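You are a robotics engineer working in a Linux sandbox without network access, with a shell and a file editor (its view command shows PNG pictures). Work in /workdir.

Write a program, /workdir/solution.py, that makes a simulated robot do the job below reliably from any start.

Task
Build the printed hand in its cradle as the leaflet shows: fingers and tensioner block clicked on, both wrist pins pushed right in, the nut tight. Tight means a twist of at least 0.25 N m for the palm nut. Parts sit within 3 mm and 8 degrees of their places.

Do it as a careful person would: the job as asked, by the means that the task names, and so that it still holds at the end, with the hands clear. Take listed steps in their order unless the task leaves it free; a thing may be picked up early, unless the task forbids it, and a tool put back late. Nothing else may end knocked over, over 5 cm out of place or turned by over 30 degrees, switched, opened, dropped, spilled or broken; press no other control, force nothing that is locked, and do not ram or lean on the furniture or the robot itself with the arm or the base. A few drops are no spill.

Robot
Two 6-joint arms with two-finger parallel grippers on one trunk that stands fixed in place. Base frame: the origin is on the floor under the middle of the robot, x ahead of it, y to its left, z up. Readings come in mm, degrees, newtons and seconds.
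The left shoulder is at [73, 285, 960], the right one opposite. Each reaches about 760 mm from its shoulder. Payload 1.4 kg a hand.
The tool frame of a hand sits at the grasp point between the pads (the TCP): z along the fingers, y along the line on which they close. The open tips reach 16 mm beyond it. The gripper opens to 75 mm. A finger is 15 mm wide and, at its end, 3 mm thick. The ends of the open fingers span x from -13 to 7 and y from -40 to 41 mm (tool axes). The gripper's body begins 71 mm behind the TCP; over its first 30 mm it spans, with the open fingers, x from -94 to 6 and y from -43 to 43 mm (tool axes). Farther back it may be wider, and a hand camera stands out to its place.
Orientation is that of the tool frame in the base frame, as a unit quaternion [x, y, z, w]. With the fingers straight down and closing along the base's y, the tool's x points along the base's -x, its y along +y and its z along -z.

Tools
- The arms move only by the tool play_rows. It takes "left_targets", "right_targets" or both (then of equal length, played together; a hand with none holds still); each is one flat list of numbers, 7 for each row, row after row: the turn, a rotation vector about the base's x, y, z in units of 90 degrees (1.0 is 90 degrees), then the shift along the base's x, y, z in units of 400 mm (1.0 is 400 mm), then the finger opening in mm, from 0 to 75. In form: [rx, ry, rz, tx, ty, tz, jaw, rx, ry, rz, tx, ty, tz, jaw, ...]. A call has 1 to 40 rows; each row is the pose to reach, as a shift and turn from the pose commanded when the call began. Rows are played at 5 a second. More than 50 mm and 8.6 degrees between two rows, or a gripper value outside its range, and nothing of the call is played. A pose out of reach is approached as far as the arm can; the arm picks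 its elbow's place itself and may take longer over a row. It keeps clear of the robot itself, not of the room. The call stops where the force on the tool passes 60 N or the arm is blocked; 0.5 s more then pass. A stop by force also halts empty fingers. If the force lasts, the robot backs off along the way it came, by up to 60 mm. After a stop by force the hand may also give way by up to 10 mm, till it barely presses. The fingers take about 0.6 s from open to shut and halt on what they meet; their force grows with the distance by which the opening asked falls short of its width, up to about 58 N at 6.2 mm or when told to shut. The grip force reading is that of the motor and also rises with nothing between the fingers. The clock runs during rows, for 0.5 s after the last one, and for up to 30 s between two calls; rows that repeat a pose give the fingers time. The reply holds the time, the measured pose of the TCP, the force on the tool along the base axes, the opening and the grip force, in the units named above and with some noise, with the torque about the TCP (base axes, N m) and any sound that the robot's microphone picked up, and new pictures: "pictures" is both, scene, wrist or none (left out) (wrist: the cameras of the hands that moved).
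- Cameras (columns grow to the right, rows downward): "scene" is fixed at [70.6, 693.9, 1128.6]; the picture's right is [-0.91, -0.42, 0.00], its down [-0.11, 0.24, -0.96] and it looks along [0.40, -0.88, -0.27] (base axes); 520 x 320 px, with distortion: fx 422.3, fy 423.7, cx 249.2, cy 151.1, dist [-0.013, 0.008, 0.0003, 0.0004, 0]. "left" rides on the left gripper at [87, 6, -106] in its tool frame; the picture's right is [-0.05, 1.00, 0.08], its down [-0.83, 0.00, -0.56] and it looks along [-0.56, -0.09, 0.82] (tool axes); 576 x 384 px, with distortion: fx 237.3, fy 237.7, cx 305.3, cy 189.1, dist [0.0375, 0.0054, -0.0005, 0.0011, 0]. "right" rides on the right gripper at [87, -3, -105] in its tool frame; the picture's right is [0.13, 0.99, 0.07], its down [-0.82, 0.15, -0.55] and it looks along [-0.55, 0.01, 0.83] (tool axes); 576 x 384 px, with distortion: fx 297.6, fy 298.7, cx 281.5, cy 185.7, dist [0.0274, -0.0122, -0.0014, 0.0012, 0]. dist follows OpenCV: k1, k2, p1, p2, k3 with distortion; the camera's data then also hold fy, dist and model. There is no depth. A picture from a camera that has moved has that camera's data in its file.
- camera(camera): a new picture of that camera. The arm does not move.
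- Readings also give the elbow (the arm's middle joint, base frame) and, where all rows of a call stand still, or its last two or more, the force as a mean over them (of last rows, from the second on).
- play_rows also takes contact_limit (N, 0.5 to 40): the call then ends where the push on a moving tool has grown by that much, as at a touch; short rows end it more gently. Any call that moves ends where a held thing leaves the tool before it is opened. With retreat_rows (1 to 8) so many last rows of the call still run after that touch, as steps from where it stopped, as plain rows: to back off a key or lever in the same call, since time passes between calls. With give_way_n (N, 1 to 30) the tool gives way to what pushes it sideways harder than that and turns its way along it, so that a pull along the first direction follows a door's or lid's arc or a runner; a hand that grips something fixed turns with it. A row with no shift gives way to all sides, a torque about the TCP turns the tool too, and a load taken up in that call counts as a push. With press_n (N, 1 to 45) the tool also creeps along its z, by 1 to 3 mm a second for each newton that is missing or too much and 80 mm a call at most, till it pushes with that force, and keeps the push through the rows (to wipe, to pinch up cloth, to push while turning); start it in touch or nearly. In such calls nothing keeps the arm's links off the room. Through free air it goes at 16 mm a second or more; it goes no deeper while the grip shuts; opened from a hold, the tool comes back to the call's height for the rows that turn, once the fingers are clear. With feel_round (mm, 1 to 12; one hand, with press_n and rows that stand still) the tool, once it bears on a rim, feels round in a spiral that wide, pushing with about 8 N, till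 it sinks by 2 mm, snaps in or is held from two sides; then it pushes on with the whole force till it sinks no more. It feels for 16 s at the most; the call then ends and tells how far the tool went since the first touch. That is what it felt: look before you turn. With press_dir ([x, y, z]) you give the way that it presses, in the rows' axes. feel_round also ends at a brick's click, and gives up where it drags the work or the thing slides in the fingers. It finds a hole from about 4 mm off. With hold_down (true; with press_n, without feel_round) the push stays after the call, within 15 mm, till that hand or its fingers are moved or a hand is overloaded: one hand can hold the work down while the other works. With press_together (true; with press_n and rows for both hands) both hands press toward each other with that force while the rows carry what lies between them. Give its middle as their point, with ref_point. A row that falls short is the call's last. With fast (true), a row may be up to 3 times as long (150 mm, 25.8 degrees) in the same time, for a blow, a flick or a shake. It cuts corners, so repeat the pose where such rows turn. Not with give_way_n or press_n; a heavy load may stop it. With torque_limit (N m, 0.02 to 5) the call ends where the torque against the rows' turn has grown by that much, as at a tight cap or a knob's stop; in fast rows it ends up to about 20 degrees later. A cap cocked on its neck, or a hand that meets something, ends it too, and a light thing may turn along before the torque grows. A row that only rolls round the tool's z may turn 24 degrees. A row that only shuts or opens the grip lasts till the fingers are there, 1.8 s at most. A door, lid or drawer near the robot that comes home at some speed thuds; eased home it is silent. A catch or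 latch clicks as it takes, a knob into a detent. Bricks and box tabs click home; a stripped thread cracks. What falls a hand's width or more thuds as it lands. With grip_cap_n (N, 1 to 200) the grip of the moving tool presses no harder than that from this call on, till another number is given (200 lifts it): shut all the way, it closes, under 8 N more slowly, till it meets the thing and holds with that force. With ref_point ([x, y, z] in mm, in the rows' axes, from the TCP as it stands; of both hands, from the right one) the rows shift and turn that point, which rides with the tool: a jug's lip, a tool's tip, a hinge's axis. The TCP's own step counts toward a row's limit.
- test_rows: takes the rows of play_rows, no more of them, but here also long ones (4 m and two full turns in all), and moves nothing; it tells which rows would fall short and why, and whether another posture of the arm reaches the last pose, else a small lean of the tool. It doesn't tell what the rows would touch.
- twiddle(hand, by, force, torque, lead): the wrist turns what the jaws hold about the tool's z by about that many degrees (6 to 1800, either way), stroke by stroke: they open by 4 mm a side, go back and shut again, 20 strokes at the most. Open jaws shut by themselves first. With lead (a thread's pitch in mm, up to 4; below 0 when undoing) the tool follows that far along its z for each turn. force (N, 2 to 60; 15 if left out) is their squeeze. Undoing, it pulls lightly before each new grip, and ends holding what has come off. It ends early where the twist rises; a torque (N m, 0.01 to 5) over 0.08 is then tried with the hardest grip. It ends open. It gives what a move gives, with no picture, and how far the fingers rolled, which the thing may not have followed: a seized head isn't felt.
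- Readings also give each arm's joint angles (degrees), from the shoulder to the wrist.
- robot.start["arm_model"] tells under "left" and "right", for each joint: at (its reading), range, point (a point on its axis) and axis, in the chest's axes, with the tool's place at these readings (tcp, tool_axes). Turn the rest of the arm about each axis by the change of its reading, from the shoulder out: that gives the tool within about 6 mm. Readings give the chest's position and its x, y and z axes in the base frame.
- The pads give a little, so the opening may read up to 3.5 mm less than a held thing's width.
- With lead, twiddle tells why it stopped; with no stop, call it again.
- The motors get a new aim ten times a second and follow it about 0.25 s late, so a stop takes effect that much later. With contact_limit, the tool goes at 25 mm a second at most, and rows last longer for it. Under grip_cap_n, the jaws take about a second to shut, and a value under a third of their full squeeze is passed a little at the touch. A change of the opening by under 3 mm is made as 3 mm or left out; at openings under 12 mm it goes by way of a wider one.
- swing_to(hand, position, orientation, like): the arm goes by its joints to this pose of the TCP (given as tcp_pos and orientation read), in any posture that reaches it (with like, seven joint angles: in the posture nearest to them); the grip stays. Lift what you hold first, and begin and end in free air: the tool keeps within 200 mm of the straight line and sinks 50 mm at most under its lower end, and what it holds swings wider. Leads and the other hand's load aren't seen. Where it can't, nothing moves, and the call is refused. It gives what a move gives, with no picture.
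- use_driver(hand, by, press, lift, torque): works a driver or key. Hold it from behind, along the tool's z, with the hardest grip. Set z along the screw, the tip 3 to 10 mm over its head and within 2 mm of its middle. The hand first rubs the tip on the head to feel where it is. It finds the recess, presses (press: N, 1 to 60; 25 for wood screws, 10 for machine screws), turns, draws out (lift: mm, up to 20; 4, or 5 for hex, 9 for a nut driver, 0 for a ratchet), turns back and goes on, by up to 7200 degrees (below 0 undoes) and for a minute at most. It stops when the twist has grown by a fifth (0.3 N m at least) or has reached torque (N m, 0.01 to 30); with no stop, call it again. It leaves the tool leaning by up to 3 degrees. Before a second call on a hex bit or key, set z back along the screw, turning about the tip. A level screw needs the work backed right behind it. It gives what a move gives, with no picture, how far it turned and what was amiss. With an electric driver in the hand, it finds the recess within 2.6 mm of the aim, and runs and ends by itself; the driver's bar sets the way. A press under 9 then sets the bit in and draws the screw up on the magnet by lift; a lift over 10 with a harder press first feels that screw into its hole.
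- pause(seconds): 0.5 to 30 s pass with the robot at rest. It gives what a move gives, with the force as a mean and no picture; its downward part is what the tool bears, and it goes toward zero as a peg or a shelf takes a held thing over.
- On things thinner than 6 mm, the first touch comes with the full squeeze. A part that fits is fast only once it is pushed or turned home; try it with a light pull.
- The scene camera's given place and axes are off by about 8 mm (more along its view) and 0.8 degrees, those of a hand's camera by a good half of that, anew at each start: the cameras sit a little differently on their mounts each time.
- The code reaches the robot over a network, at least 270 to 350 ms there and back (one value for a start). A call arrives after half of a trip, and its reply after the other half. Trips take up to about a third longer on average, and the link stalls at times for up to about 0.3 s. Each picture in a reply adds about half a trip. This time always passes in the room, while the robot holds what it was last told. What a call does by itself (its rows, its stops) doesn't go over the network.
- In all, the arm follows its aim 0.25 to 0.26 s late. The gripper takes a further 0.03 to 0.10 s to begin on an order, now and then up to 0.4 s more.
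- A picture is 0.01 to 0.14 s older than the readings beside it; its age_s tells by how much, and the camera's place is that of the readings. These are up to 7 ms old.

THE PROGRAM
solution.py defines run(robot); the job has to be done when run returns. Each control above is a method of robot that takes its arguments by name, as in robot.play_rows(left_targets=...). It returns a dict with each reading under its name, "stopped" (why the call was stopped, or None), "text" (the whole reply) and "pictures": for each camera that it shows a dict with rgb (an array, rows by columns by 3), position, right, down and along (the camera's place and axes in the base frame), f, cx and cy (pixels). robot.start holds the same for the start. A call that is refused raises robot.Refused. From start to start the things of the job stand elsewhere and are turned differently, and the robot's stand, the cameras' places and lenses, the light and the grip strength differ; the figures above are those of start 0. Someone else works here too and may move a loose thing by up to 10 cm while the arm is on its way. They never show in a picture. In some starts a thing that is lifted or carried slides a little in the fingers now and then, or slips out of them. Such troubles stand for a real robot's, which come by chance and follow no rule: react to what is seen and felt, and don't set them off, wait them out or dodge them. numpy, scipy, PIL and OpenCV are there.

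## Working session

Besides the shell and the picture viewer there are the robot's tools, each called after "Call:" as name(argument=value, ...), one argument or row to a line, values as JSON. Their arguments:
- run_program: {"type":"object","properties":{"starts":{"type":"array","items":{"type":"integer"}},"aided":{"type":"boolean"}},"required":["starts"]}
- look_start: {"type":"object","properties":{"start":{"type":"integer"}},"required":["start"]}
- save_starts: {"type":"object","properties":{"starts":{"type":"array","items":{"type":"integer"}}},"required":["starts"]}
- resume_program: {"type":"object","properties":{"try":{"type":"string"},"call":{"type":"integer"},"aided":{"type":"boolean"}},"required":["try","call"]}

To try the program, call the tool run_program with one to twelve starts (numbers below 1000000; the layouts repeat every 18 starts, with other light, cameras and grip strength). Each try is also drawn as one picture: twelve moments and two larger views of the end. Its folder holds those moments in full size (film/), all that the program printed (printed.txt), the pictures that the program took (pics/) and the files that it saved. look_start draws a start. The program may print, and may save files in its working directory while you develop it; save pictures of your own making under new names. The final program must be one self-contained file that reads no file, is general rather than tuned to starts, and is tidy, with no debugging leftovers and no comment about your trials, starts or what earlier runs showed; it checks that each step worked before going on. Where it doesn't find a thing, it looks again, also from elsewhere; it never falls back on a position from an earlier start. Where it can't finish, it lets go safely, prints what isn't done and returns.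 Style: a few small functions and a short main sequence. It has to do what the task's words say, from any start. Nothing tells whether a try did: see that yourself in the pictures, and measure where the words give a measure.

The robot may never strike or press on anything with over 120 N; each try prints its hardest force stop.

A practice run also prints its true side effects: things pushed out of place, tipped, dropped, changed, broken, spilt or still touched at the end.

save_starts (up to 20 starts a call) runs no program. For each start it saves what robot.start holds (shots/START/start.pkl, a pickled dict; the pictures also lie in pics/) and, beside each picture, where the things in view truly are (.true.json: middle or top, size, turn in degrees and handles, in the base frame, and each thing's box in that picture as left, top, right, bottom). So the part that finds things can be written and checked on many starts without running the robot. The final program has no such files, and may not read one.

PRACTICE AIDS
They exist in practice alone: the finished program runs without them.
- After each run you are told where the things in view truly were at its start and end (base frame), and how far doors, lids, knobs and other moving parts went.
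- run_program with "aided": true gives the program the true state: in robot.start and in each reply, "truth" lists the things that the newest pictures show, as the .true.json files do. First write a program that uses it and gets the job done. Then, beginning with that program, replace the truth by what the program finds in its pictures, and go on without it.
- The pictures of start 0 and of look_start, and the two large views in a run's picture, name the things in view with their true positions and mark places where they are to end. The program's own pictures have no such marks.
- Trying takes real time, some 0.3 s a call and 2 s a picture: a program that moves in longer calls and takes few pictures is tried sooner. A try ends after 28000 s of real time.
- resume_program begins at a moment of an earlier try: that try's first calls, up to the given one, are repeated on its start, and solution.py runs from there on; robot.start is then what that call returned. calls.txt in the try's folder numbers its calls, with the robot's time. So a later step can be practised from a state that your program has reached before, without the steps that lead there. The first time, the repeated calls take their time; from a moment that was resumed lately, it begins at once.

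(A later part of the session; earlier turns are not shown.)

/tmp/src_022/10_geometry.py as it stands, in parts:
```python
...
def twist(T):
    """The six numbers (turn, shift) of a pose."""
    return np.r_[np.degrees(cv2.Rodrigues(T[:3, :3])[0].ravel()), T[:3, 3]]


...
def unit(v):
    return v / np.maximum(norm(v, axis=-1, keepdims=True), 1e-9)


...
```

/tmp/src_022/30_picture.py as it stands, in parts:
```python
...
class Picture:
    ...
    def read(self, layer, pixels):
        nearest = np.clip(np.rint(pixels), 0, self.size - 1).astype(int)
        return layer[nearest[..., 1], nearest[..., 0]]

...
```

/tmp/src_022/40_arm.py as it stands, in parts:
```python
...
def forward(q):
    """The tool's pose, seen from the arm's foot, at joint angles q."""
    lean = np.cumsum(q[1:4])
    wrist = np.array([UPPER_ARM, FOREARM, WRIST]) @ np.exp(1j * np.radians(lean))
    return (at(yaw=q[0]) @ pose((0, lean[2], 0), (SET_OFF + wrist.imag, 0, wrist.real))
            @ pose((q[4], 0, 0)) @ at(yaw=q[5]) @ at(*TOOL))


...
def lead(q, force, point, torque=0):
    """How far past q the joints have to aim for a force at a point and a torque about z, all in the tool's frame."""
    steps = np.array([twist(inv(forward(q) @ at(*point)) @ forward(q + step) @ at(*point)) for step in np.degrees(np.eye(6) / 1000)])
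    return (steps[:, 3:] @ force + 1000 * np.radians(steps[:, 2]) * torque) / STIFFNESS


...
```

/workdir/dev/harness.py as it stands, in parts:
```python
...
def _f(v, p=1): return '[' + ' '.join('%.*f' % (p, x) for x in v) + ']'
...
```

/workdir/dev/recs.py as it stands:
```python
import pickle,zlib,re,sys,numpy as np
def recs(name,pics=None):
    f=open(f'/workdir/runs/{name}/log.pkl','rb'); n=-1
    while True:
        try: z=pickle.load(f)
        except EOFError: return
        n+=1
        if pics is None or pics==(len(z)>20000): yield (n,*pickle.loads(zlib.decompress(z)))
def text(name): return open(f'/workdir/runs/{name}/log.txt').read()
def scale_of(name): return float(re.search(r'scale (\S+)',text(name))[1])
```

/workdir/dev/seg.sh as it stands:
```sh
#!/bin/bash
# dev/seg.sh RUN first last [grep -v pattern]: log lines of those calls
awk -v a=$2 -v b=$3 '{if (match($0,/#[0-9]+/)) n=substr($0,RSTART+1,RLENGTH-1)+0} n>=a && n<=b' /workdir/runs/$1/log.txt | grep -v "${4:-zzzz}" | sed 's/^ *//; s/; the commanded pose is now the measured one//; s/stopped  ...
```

Call:
run_program(
  starts=[36,37,38,39,40,42,43,45,47,48,50,51],
  aided=true,
)

```text
start 36: the program ran to its end; ended at 3557 s after 1826 calls; force stops 0; side effects: hand index tip is still touched; picture: runs/022_start36/film.png
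truly, at the start (base frame, mm): printed palm middle [301.0, -70.0, 761.0], turned -76.0 degrees; tendon bar middle [381.0, -658.0, 750.0], turned -165.0 degrees; palm cover middle [454.0, -21.0, 747.0], turned -97.0 degrees; forearm cuff middle [618.0, 162.0, 769.0], turned -154.0 degrees; wrist pin middle [435.0, -423.0, 751.0], turned 164.0 degrees; wrist pin middle [496.0, -397.0, 751.0], turned -48.0 degrees; thumb link middle [323.0, 97.0, 751.0], turned 57.0 degrees; finger link middle [539.0, -462.0, 751.0], turned -23.0 degrees; finger tip middle [487.0, 114.0, 751.0], turned 56.0 degrees; finger link middle [416.0, -121.0, 751.0], turned 94.0 degrees; finger tip middle [477.0, -737.0, 751.0], turned -156.0 degrees; finger link middle [306.0, -442.0, 751.0], turned 136.0 degrees; finger tip middle [282.0, -330.0, 751.0], turned 168.0 degrees; finger link middle [616.0, -106.0, 751.0], turned 17.0 degrees; finger tip middle [565.0, 11.0, 751.0], turned -27.0 degrees; palm nut middle [594.0, -624.0, 749.0], turned -132.0 degrees
truly, at the end (base frame, mm): printed palm middle [486.0, -255.0, 782.0], turned -83.0 degrees; tendon bar middle [381.0, -658.0, 750.0], turned -165.0 degrees; palm cover middle [454.0, -21.0, 747.0], turned -97.0 degrees; forearm cuff middle [618.0, 162.0, 769.0], turned -154.0 degrees; wrist pin middle [435.0, -423.0, 751.0], turned 164.0 degrees; wrist pin middle [496.0, -397.0, 751.0], turned -48.0 degrees; thumb link middle [488.0, -192.0, 772.0], turned -83.0 degrees; thumb tip middle [618.0, -189.0, 751.0], turned 121.0 degrees; finger link middle [548.0, -214.0, 772.0], turned -83.0 degrees; finger tip middle [530.0, -60.0, 758.0], turned -39.0 degrees; finger link middle [559.0, -242.0, 772.0], turned -83.0 degrees; finger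 tip middle [602.0, -235.0, 772.0], turned -82.0 degrees; finger link middle [560.0, -272.0, 772.0], turned -82.0 degrees; finger tip middle [600.0, -269.0, 773.0], turned -83.0 degrees; finger link middle [552.0, -302.0, 772.0], turned -83.0 degrees; finger tip middle [553.0, -440.0, 751.0], turned -46.0 degrees

start 37: the program ran to its end; ended at 3080 s after 1810 calls; force stops 0; side effects: none; picture: runs/022_start37/film.png
truly, at the start (base frame, mm): printed palm middle [526.0, 55.0, 759.0], turned 24.0 degrees; tendon bar middle [325.0, -771.0, 749.0], turned -58.0 degrees; palm cover middle [404.0, -52.0, 746.0], turned 110.0 degrees; forearm cuff middle [261.0, -108.0, 766.0], turned -160.0 degrees; wrist pin middle [498.0, -200.0, 750.0], turned -92.0 degrees; wrist pin middle [574.0, -555.0, 750.0], turned -153.0 degrees; thumb link middle [294.0, -557.0, 750.0], turned 59.0 degrees; thumb tip middle [419.0, -398.0, 750.0], turned -61.0 degrees; finger link middle [490.0, -539.0, 750.0], turned -102.0 degrees; finger tip middle [334.0, -511.0, 750.0], turned 101.0 degrees; finger link middle [531.0, -105.0, 750.0], turned 21.0 degrees; finger tip middle [271.0, 54.0, 750.0], turned 104.0 degrees; finger link middle [571.0, -446.0, 750.0], turned 23.0 degrees; finger tip middle [223.0, -268.0, 750.0], turned 76.0 degrees; finger link middle [238.0, -629.0, 750.0], turned -89.0 degrees; finger tip middle [309.0, 128.0, 750.0], turned 14.0 degrees
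truly, at the end (base frame, mm): printed palm middle [415.0, -285.0, 778.0], turned -82.0 degrees; tendon bar middle [325.0, -771.0, 749.0], turned -58.0 degrees; palm cover middle [404.0, -52.0, 746.0], turned 110.0 degrees; forearm cuff middle [261.0, -108.0, 766.0], turned -160.0 degrees; wrist pin middle [498.0, -200.0, 750.0], turned -92.0 degrees; wrist pin middle [574.0, -555.0, 750.0], turned -153.0 degrees; thumb link middle [416.0, -228.0, 769.0], turned -82.0 degrees; thumb tip middle [419.0, -398.0, 750.0], turned -61.0 degrees; finger link middle [470.0, -247.0, 769.0], turned -81.0 degrees; finger tip middle [334.0, -511.0, 750.0], turned 101.0 degrees; finger link middle [481.0, -272.0, 769.0], turned -83.0 degrees; finger tip middle [328.0, 42.0, 750.0], turned -92.0 degrees; finger link middle [482.0, -298.0, 769.0], turned -82.0 degrees; finger tip middle [389.0, -578.0, 750.0], turned -86.0 degrees; finger link middle [475.0, -325.0, 769.0], turned -82.0 degrees; finger tip middle [332.0, 142.0, 750.0], turned -79.0 degrees

start 38: the program ran to its end; ended at 3513 s after 2101 calls; force stops 0; side effects: the hand isn't clear of hand nut; picture: runs/022_start38/film.png
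truly, at the start (base frame, mm): printed palm middle [276.0, -181.0, 764.0], turned 53.0 degrees; tendon bar middle [360.0, -467.0, 754.0], turned 103.0 degrees; palm cover middle [352.0, 9.0, 752.0], turned -101.0 degrees; forearm cuff middle [461.0, -93.0, 771.0], turned 14.0 degrees; wrist pin middle [439.0, -226.0, 755.0], turned -110.0 degrees; wrist pin middle [318.0, -537.0, 755.0], turned 60.0 degrees; thumb link middle [240.0, 29.0, 756.0], turned -161.0 degrees; thumb tip middle [197.0, -332.0, 756.0], turned -137.0 degrees; finger link middle [386.0, 136.0, 756.0], turned 36.0 degrees; finger tip middle [191.0, -545.0, 756.0], turned 128.0 degrees; finger link middle [248.0, -474.0, 756.0], turned -65.0 degrees; finger tip middle [370.0, -559.0, 756.0], turned 174.0 degrees; finger link middle [436.0, -482.0, 756.0], turned -3.0 degrees; finger tip middle [519.0, 59.0, 756.0], turned 50.0 degrees; finger link middle [412.0, -720.0, 756.0], turned 127.0 degrees; finger tip middle [257.0, -583.0, 756.0], turned 23.0 degrees
truly, at the end (base frame, mm): printed palm middle [346.0, -528.0, 776.0], turned -71.0 degrees; palm cover middle [366.0, -353.0, 774.0], turned -95.0 degrees; forearm cuff middle [461.0, -93.0, 771.0], turned 14.0 degrees; wrist pin middle [439.0, -226.0, 755.0], turned -110.0 degrees; wrist pin middle [288.0, -539.0, 755.0], turned -118.0 degrees; thumb link middle [336.0, -471.0, 769.0], turned -71.0 degrees; thumb tip middle [187.0, -328.0, 756.0], turned -129.0 degrees; finger link middle [393.0, -480.0, 764.0], turned -71.0 degrees; finger tip middle [454.0, -269.0, 760.0], turned 176.0 degrees; finger link middle [407.0, -503.0, 762.0], turned -72.0 degrees; finger tip middle [471.0, -350.0, 774.0], turned -89.0 degrees; finger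 link middle [413.0, -529.0, 760.0], turned -73.0 degrees; finger tip middle [447.0, -520.0, 758.0], turned -74.0 degrees; finger link middle [411.0, -557.0, 760.0], turned -72.0 degrees; finger tip middle [440.0, -553.0, 757.0], turned -72.0 degrees; palm nut middle [375.0, -351.0, 782.0], turned 1.0 degrees

start 39: the program ran to its end; ended at 3266 s after 1796 calls; force stops 0; side effects: none; picture: runs/022_start39/film.png
truly, at the start (base frame, mm): printed palm middle [234.0, -111.0, 749.0], turned -73.0 degrees; tendon bar middle [183.0, -349.0, 739.0], turned 5.0 degrees; palm cover middle [486.0, -71.0, 737.0], turned 0.0 degrees; forearm cuff middle [633.0, 8.0, 756.0], turned -120.0 degrees; wrist pin middle [226.0, 6.0, 740.0], turned 144.0 degrees; wrist pin middle [253.0, -571.0, 740.0], turned 69.0 degrees; thumb link middle [311.0, -198.0, 741.0], turned -160.0 degrees; thumb tip middle [282.0, -850.0, 741.0], turned -128.0 degrees; finger link middle [477.0, -619.0, 741.0], turned -165.0 degrees; finger tip middle [401.0, -579.0, 741.0], turned -160.0 degrees; finger link middle [442.0, -117.0, 741.0], turned -128.0 degrees; finger tip middle [140.0, -631.0, 741.0], turned -23.0 degrees; finger link middle [418.0, 48.0, 741.0], turned -34.0 degrees; finger tip middle [175.0, -756.0, 741.0], turned -79.0 degrees; finger link middle [292.0, 128.0, 741.0], turned -77.0 degrees; finger tip middle [535.0, -262.0, 741.0], turned 23.0 degrees
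truly, at the end (base frame, mm): printed palm middle [368.0, -343.0, 768.0], turned -94.0 degrees; palm cover middle [357.0, -352.0, 774.0], turned -94.0 degrees; forearm cuff middle [284.0, -348.0, 775.0], turned -92.0 degrees; wrist pin middle [322.0, -384.0, 763.0], turned 132.0 degrees; thumb link middle [380.0, -288.0, 759.0], turned -94.0 degrees; thumb tip middle [399.0, -270.0, 759.0], turned -92.0 degrees; finger link middle [429.0, -318.0, 759.0], turned -93.0 degrees; finger tip middle [464.0, -315.0, 760.0], turned -93.0 degrees; finger link middle [434.0, -344.0, 759.0], turned -94.0 degrees; finger tip middle [472.0, -345.0, 759.0], turned -94.0 degrees; finger link middle [430.0, -371.0, 759.0], turned -94.0 degrees; finger tip middle [465.0, -375.0, 760.0], turned -92.0 degrees; finger link middle [418.0, -396.0, 759.0], turned -93.0 degrees; finger tip middle [446.0, -402.0, 759.0], turned -93.0 degrees; palm nut middle [346.0, -352.0, 784.0], turned -135.0 degrees; tensioner block middle [276.0, -347.0, 797.0], turned 87.0 degrees

start 40: the program ran to its end; ended at 3314 s after 1805 calls; force stops 0; side effects: hand pin is still touched; picture: runs/022_start40/film.png
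truly, at the start (base frame, mm): printed palm middle [334.0, -132.0, 751.0], turned -114.0 degrees; tendon bar middle [477.0, -723.0, 740.0], turned 11.0 degrees; palm cover middle [441.0, -150.0, 738.0], turned -167.0 degrees; forearm cuff middle [503.0, 75.0, 758.0], turned -28.0 degrees; wrist pin middle [249.0, -320.0, 741.0], turned -95.0 degrees; wrist pin middle [481.0, -540.0, 741.0], turned -86.0 degrees; thumb link middle [347.0, -648.0, 742.0], turned 29.0 degrees; thumb tip middle [396.0, -587.0, 742.0], turned -146.0 degrees; finger link middle [237.0, -588.0, 742.0], turned 119.0 degrees; finger tip middle [543.0, -458.0, 742.0], turned -100.0 degrees; finger link middle [486.0, -24.0, 742.0], turned 104.0 degrees; finger tip middle [262.0, -414.0, 742.0], turned -25.0 degrees; finger link middle [447.0, -539.0, 742.0], turned 170.0 degrees; finger tip middle [574.0, -234.0, 742.0], turned 152.0 degrees; finger link middle [542.0, -108.0, 742.0], turned -150.0 degrees; finger tip middle [464.0, -483.0, 742.0], turned -63.0 degrees
truly, at the end (base frame, mm): printed palm middle [444.0, -339.0, 771.0], turned -92.0 degrees; palm cover middle [433.0, -349.0, 777.0], turned -93.0 degrees; forearm cuff middle [356.0, -347.0, 778.0], turned -91.0 degrees; wrist pin middle [398.0, -384.0, 765.0], turned -72.0 degrees; wrist pin middle [397.0, -289.0, 805.0], turned 36.0 degrees; thumb link middle [456.0, -280.0, 761.0], turned -92.0 degrees; thumb tip middle [476.0, -261.0, 761.0], turned -92.0 degrees; finger link middle [509.0, -311.0, 761.0], turned -93.0 degrees; finger tip middle [545.0, -307.0, 761.0], turned -93.0 degrees; finger link middle [515.0, -338.0, 761.0], turned -92.0 degrees; finger tip middle [555.0, -338.0, 761.0], turned -91.0 degrees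; finger link middle [511.0, -366.0, 761.0], turned -92.0 degrees; finger tip middle [548.0, -370.0, 761.0], turned -91.0 degrees; finger link middle [499.0, -393.0, 761.0], turned -92.0 degrees; palm nut middle [422.0, -348.0, 787.0], turned -55.0 degrees; tensioner block middle [294.0, -460.0, 741.0], turned 71.0 degrees

start 42: the program ran to its end; ended at 3734 s after 1973 calls; force stops 0; side effects: hand thumb tip is still touched; picture: runs/022_start42/film.png
truly, at the start (base frame, mm): printed palm middle [398.0, -82.0, 766.0], turned 105.0 degrees; tendon bar middle [691.0, -341.0, 756.0], turned 20.0 degrees; palm cover middle [519.0, -45.0, 753.0], turned 7.0 degrees; forearm cuff middle [686.0, 97.0, 773.0], turned -155.0 degrees; wrist pin middle [409.0, -552.0, 757.0], turned -38.0 degrees; wrist pin middle [452.0, -574.0, 757.0], turned 21.0 degrees; thumb link middle [390.0, -367.0, 757.0], turned 36.0 degrees; thumb tip middle [639.0, -59.0, 757.0], turned -40.0 degrees; finger link middle [548.0, -345.0, 757.0], turned 75.0 degrees; finger tip middle [421.0, -643.0, 757.0], turned 96.0 degrees; finger link middle [649.0, -586.0, 757.0], turned -147.0 degrees; finger tip middle [430.0, 90.0, 757.0], turned -89.0 degrees; finger link middle [623.0, -493.0, 757.0], turned -12.0 degrees; finger tip middle [510.0, -449.0, 757.0], turned 175.0 degrees; finger link middle [366.0, 149.0, 757.0], turned -14.0 degrees; finger tip middle [631.0, -126.0, 757.0], turned 12.0 degrees
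truly, at the end (base frame, mm): printed palm middle [526.0, -236.0, 785.0], turned -87.0 degrees; tendon bar middle [691.0, -341.0, 756.0], turned 20.0 degrees; palm cover middle [519.0, -45.0, 753.0], turned 7.0 degrees; forearm cuff middle [686.0, 97.0, 773.0], turned -155.0 degrees; wrist pin middle [409.0, -552.0, 757.0], turned -38.0 degrees; wrist pin middle [452.0, -574.0, 757.0], turned 21.0 degrees; thumb link middle [532.0, -179.0, 776.0], turned -87.0 degrees; thumb tip middle [428.0, -58.0, 758.0], turned -17.0 degrees; finger link middle [585.0, -203.0, 776.0], turned -87.0 degrees; finger tip middle [471.0, -439.0, 757.0], turned 156.0 degrees; finger link middle [593.0, -229.0, 776.0], turned -86.0 degrees; finger tip middle [548.0, -419.0, 757.0], turned -154.0 degrees; finger link middle [591.0, -256.0, 776.0], turned -86.0 degrees; finger tip middle [627.0, -256.0, 776.0], turned -87.0 degrees; finger link middle [582.0, -283.0, 776.0], turned -86.0 degrees; finger tip middle [611.0, -286.0, 776.0], turned -86.0 degrees

start 43: the program ran to its end; ended at 2722 s after 1624 calls; force stops 0; side effects: hand nut is still touched; picture: runs/022_start43/film.png
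truly, at the start (base frame, mm): printed palm middle [414.0, 459.0, 764.0], turned 179.0 degrees; tendon bar middle [352.0, 36.0, 752.0], turned 95.0 degrees; palm cover middle [496.0, 575.0, 750.0], turned -6.0 degrees; forearm cuff middle [567.0, 650.0, 772.0], turned 78.0 degrees; wrist pin middle [443.0, 107.0, 753.0], turned 125.0 degrees; wrist pin middle [270.0, -13.0, 753.0], turned -49.0 degrees; thumb link middle [596.0, 154.0, 754.0], turned -89.0 degrees; thumb tip middle [391.0, 548.0, 754.0], turned 59.0 degrees; finger link middle [311.0, 553.0, 754.0], turned -124.0 degrees; finger tip middle [580.0, 84.0, 754.0], turned 154.0 degrees; finger link middle [289.0, -132.0, 754.0], turned -167.0 degrees; finger tip middle [294.0, 84.0, 754.0], turned 28.0 degrees; finger link middle [626.0, 247.0, 754.0], turned 33.0 degrees; finger tip middle [615.0, -30.0, 754.0], turned 42.0 degrees; finger link middle [270.0, 354.0, 754.0], turned 12.0 degrees; finger tip middle [636.0, 367.0, 754.0], turned -144.0 degrees
truly, at the end (base frame, mm): printed palm middle [462.0, 246.0, 785.0], turned -96.0 degrees; palm cover middle [449.0, 236.0, 792.0], turned -96.0 degrees; forearm cuff middle [567.0, 650.0, 772.0], turned 78.0 degrees; wrist pin middle [443.0, 107.0, 753.0], turned 125.0 degrees; wrist pin middle [270.0, -13.0, 753.0], turned -49.0 degrees; thumb link middle [478.0, 308.0, 775.0], turned -95.0 degrees; thumb tip middle [500.0, 327.0, 775.0], turned -94.0 degrees; finger link middle [533.0, 272.0, 775.0], turned -95.0 degrees; finger tip middle [572.0, 275.0, 775.0], turned -96.0 degrees; finger link middle [537.0, 242.0, 775.0], turned -96.0 degrees; finger tip middle [580.0, 240.0, 775.0], turned -96.0 degrees; finger link middle [531.0,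 213.0, 775.0], turned -96.0 degrees; finger tip middle [571.0, 206.0, 775.0], turned -95.0 degrees; finger link middle [517.0, 184.0, 776.0], turned -97.0 degrees; finger tip middle [636.0, 367.0, 754.0], turned -144.0 degrees; palm nut middle [437.0, 237.0, 804.0], turned -156.0 degrees

start 45: the program ran to its end; ended at 3474 s after 1841 calls; force stops 1, the hardest at 60 N; side effects: hand pin is still touched; picture: runs/022_start45/film.png
truly, at the start (base frame, mm): printed palm middle [366.0, -105.0, 765.0], turned 5.0 degrees; tendon bar middle [563.0, -69.0, 755.0], turned 132.0 degrees; palm cover middle [456.0, -137.0, 753.0], turned -80.0 degrees; forearm cuff middle [667.0, 8.0, 772.0], turned 1.0 degrees; wrist pin middle [396.0, -693.0, 756.0], turned 30.0 degrees; wrist pin middle [598.0, -440.0, 756.0], turned -96.0 degrees; thumb link middle [642.0, -145.0, 756.0], turned -34.0 degrees; thumb tip middle [424.0, -535.0, 756.0], turned 96.0 degrees; finger link middle [548.0, 78.0, 756.0], turned -24.0 degrees; finger tip middle [301.0, -529.0, 756.0], turned 94.0 degrees; finger link middle [500.0, -602.0, 756.0], turned -173.0 degrees; finger tip middle [373.0, -460.0, 756.0], turned -11.0 degrees; finger link middle [510.0, -147.0, 756.0], turned 15.0 degrees; finger tip middle [410.0, 10.0, 756.0], turned -51.0 degrees; finger link middle [487.0, -746.0, 756.0], turned 175.0 degrees; finger tip middle [526.0, -506.0, 756.0], turned 79.0 degrees
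truly, at the end (base frame, mm): printed palm middle [494.0, -325.0, 785.0], turned -91.0 degrees; tendon bar middle [494.0, -334.0, 778.0], turned 88.0 degrees; palm cover middle [483.0, -334.0, 791.0], turned -91.0 degrees; forearm cuff middle [409.0, -333.0, 792.0], turned -92.0 degrees; wrist pin middle [411.0, -460.0, 756.0], turned 47.0 degrees; wrist pin middle [451.0, -297.0, 781.0], turned 178.0 degrees; thumb link middle [503.0, -269.0, 776.0], turned -92.0 degrees; thumb tip middle [522.0, -251.0, 776.0], turned -92.0 degrees; finger link middle [554.0, -297.0, 776.0], turned -92.0 degrees; finger tip middle [588.0, -292.0, 775.0], turned -92.0 degrees; finger link middle [560.0, -323.0, 775.0], turned -91.0 degrees; finger tip middle [598.0, -322.0, 775.0], turned -92.0 degrees; finger link middle [556.0, -349.0, 775.0], turned -91.0 degrees; finger tip middle [592.0, -352.0, 775.0], turned -90.0 degrees; finger link middle [546.0, -375.0, 775.0], turned -92.0 degrees; finger tip middle [574.0, -381.0, 775.0], turned -93.0 degrees

start 47: the program ran to its end; ended at 4022 s after 2074 calls; force stops 0; side effects: hand cover is still touched; picture: runs/022_start47/film.png
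truly, at the start (base frame, mm): printed palm middle [455.0, 415.0, 753.0], turned -83.0 degrees; tendon bar middle [308.0, -347.0, 743.0], turned 175.0 degrees; palm cover middle [646.0, 356.0, 740.0], turned 1.0 degrees; forearm cuff middle [615.0, 526.0, 761.0], turned -130.0 degrees; wrist pin middle [587.0, 41.0, 744.0], turned 164.0 degrees; wrist pin middle [460.0, -7.0, 744.0], turned -176.0 degrees; thumb link middle [452.0, -184.0, 744.0], turned 127.0 degrees; thumb tip middle [692.0, 251.0, 744.0], turned 155.0 degrees; finger link middle [462.0, 300.0, 744.0], turned 54.0 degrees; finger tip middle [549.0, -33.0, 744.0], turned -177.0 degrees; finger link middle [318.0, -200.0, 744.0], turned 51.0 degrees; finger tip middle [530.0, -150.0, 744.0], turned -62.0 degrees; finger link middle [460.0, -257.0, 744.0], turned 50.0 degrees; finger tip middle [380.0, 40.0, 744.0], turned 25.0 degrees; finger link middle [516.0, 560.0, 744.0], turned -19.0 degrees; finger tip middle [549.0, 384.0, 744.0], turned -22.0 degrees
truly, at the end (base frame, mm): printed palm middle [527.0, 156.0, 773.0], turned -96.0 degrees; tendon bar middle [527.0, 145.0, 766.0], turned 84.0 degrees; palm cover middle [512.0, 152.0, 847.0], turned -97.0 degrees; wrist pin middle [587.0, 41.0, 744.0], turned 164.0 degrees; wrist pin middle [460.0, -7.0, 744.0], turned -176.0 degrees; thumb link middle [543.0, 214.0, 764.0], turned -98.0 degrees; finger link middle [593.0, 180.0, 764.0], turned -97.0 degrees; finger tip middle [630.0, 181.0, 764.0], turned -97.0 degrees; finger link middle [597.0, 152.0, 764.0], turned -96.0 degrees; finger tip middle [638.0, 149.0, 764.0], turned -96.0 degrees; finger link middle [591.0, 124.0, 764.0], turned -97.0 degrees; finger tip middle [629.0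, 117.0, 765.0], turned -97.0 degrees; finger link middle [577.0, 98.0, 764.0], turned -96.0 degrees; finger tip middle [466.0, -82.0, 744.0], turned -138.0 degrees; palm nut middle [354.0, -40.0, 742.0], turned -137.0 degrees; leaflet middle [821.0, 134.0, 876.0], turned -91.0 degrees

start 48: the program ran to its end; ended at 2536 s after 1481 calls; force stops 0; side effects: none; picture: runs/022_start48/film.png
truly, at the start (base frame, mm): printed palm middle [616.0, 276.0, 762.0], turned 114.0 degrees; tendon bar middle [269.0, 106.0, 750.0], turned -91.0 degrees; palm cover middle [659.0, 153.0, 748.0], turned 32.0 degrees; forearm cuff middle [473.0, 92.0, 769.0], turned 77.0 degrees; wrist pin middle [338.0, 149.0, 751.0], turned 139.0 degrees; wrist pin middle [485.0, 292.0, 751.0], turned -105.0 degrees; thumb link middle [337.0, -488.0, 752.0], turned 167.0 degrees; thumb tip middle [453.0, -242.0, 752.0], turned 168.0 degrees; finger link middle [428.0, -438.0, 752.0], turned 111.0 degrees; finger tip middle [279.0, -208.0, 752.0], turned -170.0 degrees; finger link middle [285.0, -7.0, 752.0], turned -5.0 degrees; finger tip middle [298.0, -285.0, 752.0], turned 139.0 degrees; finger link middle [535.0, -326.0, 752.0], turned 146.0 degrees; finger tip middle [404.0, -504.0, 752.0], turned 14.0 degrees; finger link middle [395.0, -406.0, 752.0], turned -64.0 degrees; finger tip middle [478.0, -413.0, 752.0], turned -143.0 degrees
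truly, at the end (base frame, mm): printed palm middle [486.0, -101.0, 782.0], turned -85.0 degrees; tendon bar middle [488.0, -111.0, 775.0], turned -82.0 degrees; forearm cuff middle [396.0, -120.0, 789.0], turned -84.0 degrees; wrist pin middle [414.0, -36.0, 763.0], turned 113.0 degrees; wrist pin middle [444.0, -151.0, 776.0], turned 178.0 degrees; thumb tip middle [508.0, -18.0, 772.0], turned -85.0 degrees; finger link middle [547.0, -63.0, 772.0], turned -85.0 degrees; finger tip middle [584.0, -54.0, 772.0], turned -84.0 degrees; finger link middle [557.0, -91.0, 772.0], turned -85.0 degrees; finger tip middle [598.0, -85.0, 772.0], turned -86.0 degrees; finger link middle [557.0, -120.0, 772.0], turned -85.0 degrees; finger tip middle [595.0, -118.0, 772.0], turned -85.0 degrees; finger link middle [548.0, -149.0, 772.0], turned -86.0 degrees; finger tip middle [579.0, -152.0, 772.0], turned -85.0 degrees; palm nut middle [464.0, -113.0, 799.0], turned 48.0 degrees; tensioner block middle [388.0, -121.0, 813.0], turned -83.0 degrees

start 50: the program ran to its end; ended at 2518 s after 1436 calls; force stops 0; side effects: none; picture: runs/022_start50/film.png
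truly, at the start (base frame, mm): printed palm middle [709.0, 534.0, 758.0], turned -54.0 degrees; tendon bar middle [630.0, 581.0, 747.0], turned 151.0 degrees; palm cover middle [540.0, 446.0, 745.0], turned 25.0 degrees; forearm cuff middle [392.0, 460.0, 765.0], turned -19.0 degrees; wrist pin middle [443.0, 0.0, 748.0], turned 60.0 degrees; wrist pin middle [433.0, 121.0, 749.0], turned 95.0 degrees; thumb link middle [500.0, 375.0, 749.0], turned -122.0 degrees; thumb tip middle [617.0, 308.0, 749.0], turned 133.0 degrees; finger link middle [609.0, -66.0, 749.0], turned 20.0 degrees; finger tip middle [291.0, -87.0, 749.0], turned 145.0 degrees; finger link middle [455.0, -94.0, 749.0], turned 138.0 degrees; finger tip middle [300.0, 325.0, 749.0], turned 116.0 degrees; finger link middle [315.0, -201.0, 749.0], turned -106.0 degrees; finger tip middle [420.0, 574.0, 749.0], turned -95.0 degrees; finger link middle [271.0, -14.0, 749.0], turned 56.0 degrees; finger tip middle [601.0, -203.0, 749.0], turned -58.0 degrees
truly, at the end (base frame, mm): printed palm middle [481.0, 220.0, 777.0], turned -92.0 degrees; palm cover middle [470.0, 211.0, 783.0], turned -93.0 degrees; forearm cuff middle [395.0, 214.0, 784.0], turned -92.0 degrees; wrist pin middle [435.0, 178.0, 772.0], turned -179.0 degrees; wrist pin middle [437.0, 248.0, 772.0], turned 22.0 degrees; thumb link middle [493.0, 277.0, 768.0], turned -92.0 degrees; thumb tip middle [512.0, 295.0, 768.0], turned -93.0 degrees; finger link middle [544.0, 247.0, 768.0], turned -93.0 degrees; finger tip middle [579.0, 251.0, 768.0], turned -93.0 degrees; finger link middle [549.0, 220.0, 768.0], turned -92.0 degrees; finger tip middle [589.0, 221.0, 768.0], turned -92.0 degrees; finger link middle [545.0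, 193.0, 768.0], turned -92.0 degrees; finger tip middle [582.0, 190.0, 768.0], turned -93.0 degrees; finger link middle [534.0, 167.0, 768.0], turned -91.0 degrees; finger tip middle [563.0, 161.0, 768.0], turned -92.0 degrees; palm nut middle [459.0, 211.0, 793.0], turned -51.0 degrees

start 51: the program ran to its end; ended at 2634 s after 1480 calls; force stops 1, the hardest at 60 N; side effects: none; picture: runs/022_start51/film.png
truly, at the start (base frame, mm): printed palm middle [298.0, -15.0, 754.0], turned -97.0 degrees; tendon bar middle [178.0, -252.0, 742.0], turned -121.0 degrees; palm cover middle [434.0, -4.0, 740.0], turned -112.0 degrees; forearm cuff middle [649.0, -1.0, 762.0], turned -116.0 degrees; wrist pin middle [311.0, 106.0, 743.0], turned -163.0 degrees; wrist pin middle [366.0, -520.0, 743.0], turned 146.0 degrees; thumb link middle [411.0, -544.0, 744.0], turned 82.0 degrees; thumb tip middle [345.0, -412.0, 744.0], turned -3.0 degrees; finger link middle [277.0, -518.0, 744.0], turned 46.0 degrees; finger tip middle [440.0, -461.0, 744.0], turned -38.0 degrees; finger link middle [346.0, -605.0, 744.0], turned 38.0 degrees; finger tip middle [251.0, -570.0, 744.0], turned -110.0 degrees; finger link middle [361.0, 176.0, 744.0], turned 123.0 degrees; finger tip middle [183.0, -187.0, 744.0], turned -128.0 degrees; finger link middle [201.0, -482.0, 744.0], turned 80.0 degrees; finger tip middle [530.0, -236.0, 744.0], turned -14.0 degrees
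truly, at the end (base frame, mm): forearm cuff middle [288.0, -293.0, 783.0], turned -91.0 degrees; wrist pin middle [334.0, -333.0, 769.0], turned -162.0 degrees; tensioner block middle [280.0, -293.0, 808.0], turned -91.0 degrees
```

```bash
cd /workdir; python3 dev/brief.py 022 | sed 's/ < did not go in>/<in>/g; s/LLLLLL/L6/g; s/ <nd was held up>/<hu>/g; s/ <he grip missed>/<gm>/g; s/ <e measured one>//g; s/ < did not click>/<ck>/g; s/ <n on something>/<fd>/g; s/| [0-9]* /|/g' | cut -c1-520
```

```text
36:  |palmL. |gl+LBbBb+UF<ck>+LBbBb+UF<ck>+LBs. |ylLBbBs. |ol+Ls. |rlLs. |pl+LBs. |gtLBbBb+UF<ck>+LBbBb+UF<ck>++++++++ <d not be taken>++++++++ <d not be taken>++++++++ <d not be taken> FAIL |ytLLBs. |otLBbs. |rt+LBbBb+UF<ck>+LLBbBb+UF<ck>+?+++++++ <d not be taken>++++++ ENOUGH Error
37:  |palm+L. |glLs. |yl+Ls. |olLs. |rlLs. |plL6<in>+L6<in>+sL. |gtLLBbBb+UF<ck>+LBbBb+UF<ck>+<hu>(thud)+LLL<hu><hu> FAIL |yt+L6<in>+L6<in>+L6<in>+L6<in>++++++++ <d not be taken> FAIL |ot+L6<in>+L6<in>+ ENOUGH Error
38:  |palmL. |gl+LBbBs. |yl<hu>++sL. |olsL. |rl+sL. |plL6<in>+Ls. |gt+Ls. |yt+Ls. |otL6<in>(thud)+LBbBb+UF<ck> <not be reached> <not be reached> <not be reached> FAIL |rtLBbBb+UF<ck>+LBbBb+UF<ck>+LLLLBbBb+UF<ck>+??<gm>++LLBbB+??<gm> FAIL |pt?+<hu>+<hu>+?+?<hu> <not be reached> <not be reached> FAIL |tb?+<hu>+<hu>+<hu>+?+<hu>+?+?+?+?+?+?+?+? <d not be taken> FAIL |coverL. |nutLwwwwwwwwwwwwwwwwwwwwwwwwwwwwwwwwwwww < not get tight>wwwwwwwwwwwwwwwwwwww ENOUGH Error
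39:  |palm?+L. |glLBbBs. |ylLBs. |olLLs. |rl?+Ls. |plLBs. |gtLs. |ytLBbBb+UF<ck>+LBbBbs. |ot+LBbs. |rtLBbBb+UF<ck>+LBbBb+UF<ck>+LBbBb+UT. |pt+LBbs. |tb?+??+L. |coverLL. |nutLwwwwwwwww. |cuff+LLL. |fwpLLL. |swpL. f1.1 s2.1t s0.1 f2.6t f0.4 s1.3t s-0.0 f1.1 |tb+Ls. f4.9 |fwp?L6<in>+<gm>++?+L. ENOUGH Error
40:  |palmL. |gl+LBbBb+UF<ck>+Ls. |ylLs. |ol+Ls. |rlLs. |pl?++Ls. |gtLBbBb+UF<ck>+LBbBb+UF<ck>+LBbBb+UF<ck>+LBbBb+UF<ck>++++++++ <d not be taken> FAIL |yt+LBbBs. |otLs. |rtLBbBb+UF<ck>+Ls. |ptLs. |tbL6<in>+<gm>+LL. |coverL. |nutLwwwwwwwwwww. |cuffL. |fwpLL. |swp+ ENOUGH Error
42:  |palm+LL. |gl?+LLLLBs. |yl+Ls. |ol+Ls. |rl+Ls. |pl+LBs. |gt+LBbBbs. |ytLBbs. |otLLBbBb+UF<ck>+LLBbBb+UF<ck>++++++++ <d not be taken>+?++?+++++ <d not be taken>++++++++ <d not be taken> FAIL |rt+LBbBb+UF<ck>+LBbBb+UF<ck>++++++++ <d not be taken>++++++++ <d not be taken>++++++++ <d not be taken> FAIL |pt ENOUGH Error
43:  |palm?+L. |glLBbBb+<fd> < was not found> < was not found> < was not found> < was not found> FAIL |yl+LBbBb+UF<ck>+LBbBs. |olLLs. |rlLs. |plLBs. |yt+LBs. |ot+LLBs. |rt+L6<in>+LBs. |pt+Ls. |tbL. |coverL. |nut+Lwwwwwww ENOUGH Error
45:  |palmL. |gl+LBbBb+UF<ck>+LBbBb+UF<ck>+LBbBb+UF<ck>+LBbBs. |ylLBBb+UF<ck>++Ls. |olLs. |rl+Ls. |pl+LBs. |gt+Ls. |ytLLs. |otLBbBb+UF<ck>+LBs. |rt+Ls. |ptLs. |tbL. |coverL. |nut+Lwwwwwwwwwww. |cuff+L. |fwpL. |swp+L. f-0.2 s2.8t s1.3 f0.9 s0.8 |tbLs. f2.7t f2.4 s-3.7 finf |fwp??<gm>++L. s5.5 |swp??<gm>+L. finf |fwp??<gm>+L. s6.5 |swpL ENOUGH Error
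47:  |palmL. |glsL. |yl+sL. |ol?++sL. |rl+sL. |pl+Ls. |gtLBbBb+UF<ck>+LBbBb+UF<ck>++++++++ <d not be taken>++++++++ <d not be taken>++++++++ <d not be taken> FAIL |yt+LLLBbBb+UF<ck>+<gm> < was not found> < was not found> < was not found> FAIL |ot+LLLBbBbs. |rt+Ls. |ptD(thud)+LBs. |tb+L. |cover ENOUGH Error
48:  |palm++L. |glLLLLBs. |yl+LBs. |olLs. |rl+Ls. |plLs. |gtLLs. |yt+Ls. |ot+LLs. |rtLs. |ptLLLs. |tb+LL. |cover? <not be reached> <not be reached> <not be reached> <not be reached> <not be reached> FAIL |nut+LLLwwwwwwwwww. |cuff+L. |fwp+L. |swp+L. f2.5t f-0.5 s0.9 |tb?+?Ls. f7.7 |fwpLLL. s-4.9 f2.0t f0.9 s-5.2
50:  |palm+L. |gl?++LBbBs. |yl+sL. |ol+Ls. |rl+Ls. |plLBs. |gt+Ls. |ytLs. |ot+sL. |rtsL. |pt+Ls. |tb+L. |coverL. |nutLLwwwwwwww. |cuffL. |fwpLLLL. |swpL. f2.9t f0.3 s-0.0 |tbLs. f1.5t f12.0 |fwp??<gm>++L. sinf |swp??<gm>++L. f3.2t f1.3 s0.7 f2.1t f-1.5 s0.8
51:  |palmL. |gl+LLBbBbs. |yl+LBbs. |ol+Ls. |rl+?+LBBb+UF<ck>+LBs. |plLBs. |gtLs. |yt?+?+Ls. |otLLs. |rtLs. |pt+Ls. |tb+L. |coverL. |nutLwwwwwwwwwww. |cuff+L. |fwp+L6. |swp?++L. f2.2t f-0.7 s0.8 |tbLs. f-0.4 s1.3t s-0.3 f2.9t f-0.5 s1.4t s-0.4 f-0.2
```

```bash
cd /workdir && grep -n BRIDGE runs/022_start36/log.txt | head -3; W=200 dev/seg.sh 022_start36 130 215 'hold\|confirm' | head -40
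```

```text
27:  #130 BRIDGE right [-41.4 4.3 2.7] [2 52 56 69 -13 -82]
32:  #143 BRIDGE right [-41.4 4.3 2.7] [2 52 55 69 -13 -82]
52:  #214 BRIDGE right [-41.4 4.3 2.7] [2 52 56 69 -13 -81]
#130 RESULT green link e=0.54 c=0.49 lat 3.4 ray -2.3 rot 1.5 [0.1 -0.0 -0.8 1.3 -0.2 0.1] | true [-1.4 -1.0 0.3] -84 0
#130 BRIDGE right [-41.4 4.3 2.7] [2 52 56 69 -13 -82]
#138 press 20 [4 -1 18] [0.07 0.29 0.03] [-0.3 0.0 0.1 0.9 2.7 3.7] slant 0.00
#139 press 37 [6 -8 29] [0.02 0.07 0.07] [-2.5 -0.9 -0.4 -2.1 8.9 15.2] slant 0.24
#140 play_rows F=[-4.6, -0.9, 3.7] w=38.8 row 16 (right hand): the arm was blocked (hand on something outside)
#141 press 54 [-2 0 0] [0.00 -0.02 0.00] [0.3 -0.3 -1.0 -2.1 0.7 -1.3] slant 0.24
#143 BRIDGE right [-41.4 4.3 2.7] [2 52 55 69 -13 -82]
#152 press 20 [1 -0 13] [0.02 0.16 -0.10] [-0.4 -0.2 -0.1 0.9 3.2 3.7] slant 0.00
#153 press 37 [7 -8 26] [-0.17 -0.01 0.05] [-2.8 -0.7 -0.8 -1.8 9.2 15.8] slant 0.24
#154 play_rows F=[-3.8, -1.4, 4.3] w=39.1 row 16 (right hand): the arm was blocked (hand on something outside)
#155 press 54 [5 -0 3] [-0.05 0.05 0.03] [0.2 0.5 -1.4 -1.5 0.5 -0.2] slant 0.24
#157 t=67 PLAN green link at [534 -298 765 -5 0] right cost 5 w 16 lean 12  
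#181 TUG green link False
green link: it did not click
#184 t=69 PLAN green link at [534 -300 765 -5 0] right cost 9 w 16 lean 30  
#208 LOWER green link [0.2 -0.8 -0.2 0.7 -0.5 1.0] base [0.1 0.3 0.3 -0.0 0.1 0.6]
#209 press 12 [-1 0 10] [0.04 0.07 -0.03] [-0.1 0.6 0.0 3.4 -0.5 2.2] slant 0.00
#214 RESULT green link e=0.65 c=0.37 lat 2.4 ray -2.8 rot 1.0 [-0.1 0.2 -0.5 1.5 -0.1 0.1] | true [-1.1 -0.6 -0.3] -83 0
#214 BRIDGE right [-41.4 4.3 2.7] [2 52 56 69 -13 -81]
```

```bash
cd /workdir && cat > /tmp/t5.py <<'EOF'
exec(open('dev/stock.py').read())
for q in ([2,52,56,69,-13,-82],[-5,35,85,60,-9,-90],[25,62,36,55,5,-60],[10,66,30,40,0,-80]):
    q=np.array(q,float); T=forward(q); out=unit(T[:3,3]*(1,1,0))
    print(q,'r=%.0f'%norm(T[:2,3]))
    for y in (-20,0,20):
      pt=np.array([-6,y,14]); print('  radial %.0f'%(T[:3,:3]@pt@out),*[ '%.2f: %s %.0f |'%(s,_f(l:=lead(q,52*(s*out-Z)@T[:3,:3],pt),0),norm(twist(inv(T)@forward(q+l))[:3])) for s in (0,.12,.24)])
EOF
python3 /tmp/t5.py; for s in 36 39 40 42 43 45 47 48 50 51; do awk '/BRIDGE/{b=1} /RESULT|PLAN/{b=0} b&&/press.*SNAP/{printf "%s:%s ", $3, $6}' runs/022_start$s/log.txt; echo; done; cat dev/lows.py dev/pins.py
```

```text
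[  2.  52.  56.  69. -13. -82.] r=475
  radial 21 0.00: [0 18 10 8 0 2] 36 | 0.12: [-0 17 8 -1 0 0] 25 | 0.24: [-0 16 7 -10 0 -1] 13 |
  radial 1 0.00: [0 17 9 2 1 0] 29 | 0.12: [-0 16 8 -7 1 -1] 17 | 0.24: [-0 15 6 -16 1 -2] 6 |
  radial -18 0.00: [0 16 8 -3 2 -1] 21 | 0.12: [-0 15 7 -13 2 -2] 10 | 0.24: [-0 15 5 -22 2 -4] 5 |
[ -5.  35.  85.  60.  -9. -90.] r=390
  radial 20 0.00: [-0 15 9 6 -3 1] 30 | 0.12: [-0 14 7 -3 -3 -0] 18 | 0.24: [-0 13 5 -13 -2 -2] 6 |
  radial -0 0.00: [-0 14 8 -0 -3 -0] 22 | 0.12: [-0 13 6 -9 -3 -1] 10 | 0.24: [-0 12 5 -18 -2 -3] 4 |
  radial -20 0.00: [-0 13 7 -6 -3 -1] 15 | 0.12: [-0 12 6 -15 -3 -2] 4 | 0.24: [-0 12 4 -24 -2 -4] 10 |
[ 25.  62.  36.  55.   5. -60.] r=593
  radial 25 0.00: [-0 22 13 33 -16 6] 71 | 0.12: [0 22 12 25 -16 4] 62 | 0.24: [0 21 11 17 -16 3] 52 |
  radial 9 0.00: [0 22 13 29 -13 5] 65 | 0.12: [-0 21 12 21 -13 4] 55 | 0.24: [-0 20 11 12 -13 3] 45 |
  radial -7 0.00: [-0 21 12 24 -10 4] 59 | 0.12: [-0 20 11 16 -10 3] 48 | 0.24: [-0 20 10 7 -10 2] 38 |
[ 10.  66.  30.  40.   0. -80.] r=675
  radial 24 0.00: [0 25 16 55 -9 8] 98 | 0.12: [-0 25 15 49 -9 7] 91 | 0.24: [-0 24 14 43 -10 6] 83 |
  radial 10 0.00: [-0 25 16 51 -8 8] 93 | 0.12: [-0 24 15 44 -9 7] 85 | 0.24: [-0 24 14 38 -9 6] 77 |
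  radial -4 0.00: [-0 24 15 47 -7 7] 87 | 0.12: [-0 24 14 40 -8 6] 79 | 0.24: [-0 23 13 33 -8 5] 70 |
37:27] 20:19] 36:32] 54:-0] 
36:30] 20:22] 36:37] 54:2] 54:2] 54:3] 
37:31] 
37:30] 20:20] 54:-0] 54:1] 
37:32] 36:34] 37:32] 37:36] 37:31] 
37:30] 20:19] 20:18] 
37:1] 37:35] 
20:21] 20:22] 
37:31] 20:17] 
54:0] 37:2] 37:34] 36:33] 
# python3 dev/lows.py RUNPREFIX.. : lateral offsets at LOWER per part, successes and failures
import sys,re,glob,collections,numpy as np
D=collections.defaultdict(list)
for p in sys.argv[1:]:
  for f in sorted(glob.glob(f'/workdir/runs/{p}*/log.txt')):
    for m in re.finditer(r'LOWER ([a-z ]+) \[(.*?)\]',open(f).read()): D[m[1]].append((f.split('start')[1].split('/')[0],*map(float,m[2].split())))
for k,v in D.items():
    pin='pin' in k
    ok=[r for r in v if (abs(r[4]) if pin else r[6])<4.5]; bad=[r for r in v if r not in ok]
    a=np.array([r[1:] for r in ok])
    print(f'{k:16s} ok {len(ok)} mean',a.mean(0).round(1) if len(ok) else '','sd',a.std(0)[3:].round(1) if len(ok) else '')
    if bad: print('      bad',' '.join('%s:(%.1f,%.1f|%.0f)'%(r[0],*r[4:]) for r in bad))
# python3 dev/pins.py RUN a b : truth of pins/cuff/palm per picture, in the cradle's frame
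import sys; sys.path.insert(0,'/workdir/dev')
from recs import *
name,a,b=sys.argv[1],int(sys.argv[2]),int(sys.argv[3]); g=np.array(re.search(r'level \S+ \[(\S+) (\S+) (\S+) (\S+)',text(name)).groups(),float); c=g[:3]; e=np.exp(-1j*np.radians(g[3]))
for n,nm,kw,r in recs(name,True):
    if n>b: break
    if n<a: continue
    out=[]
    for t in r.get('truth',[]):
        w=t['name'].split()[-1]; d=t['centre']-c; z=(d[0]+1j*d[1])*e
        if w in ('pin','cuff','palm') and np.linalg.norm(d)<130: out.append((w,z.imag,'%s %.0f %.1f %.0f/%s'%(w,z.real,z.imag,d[2],t.get('tilt') if w=='pin' else '%.0f,%s'%(t['yaw'],t.get('tilt')))))
    print(n,' | '.join(o[2] for o in sorted(out)))
```

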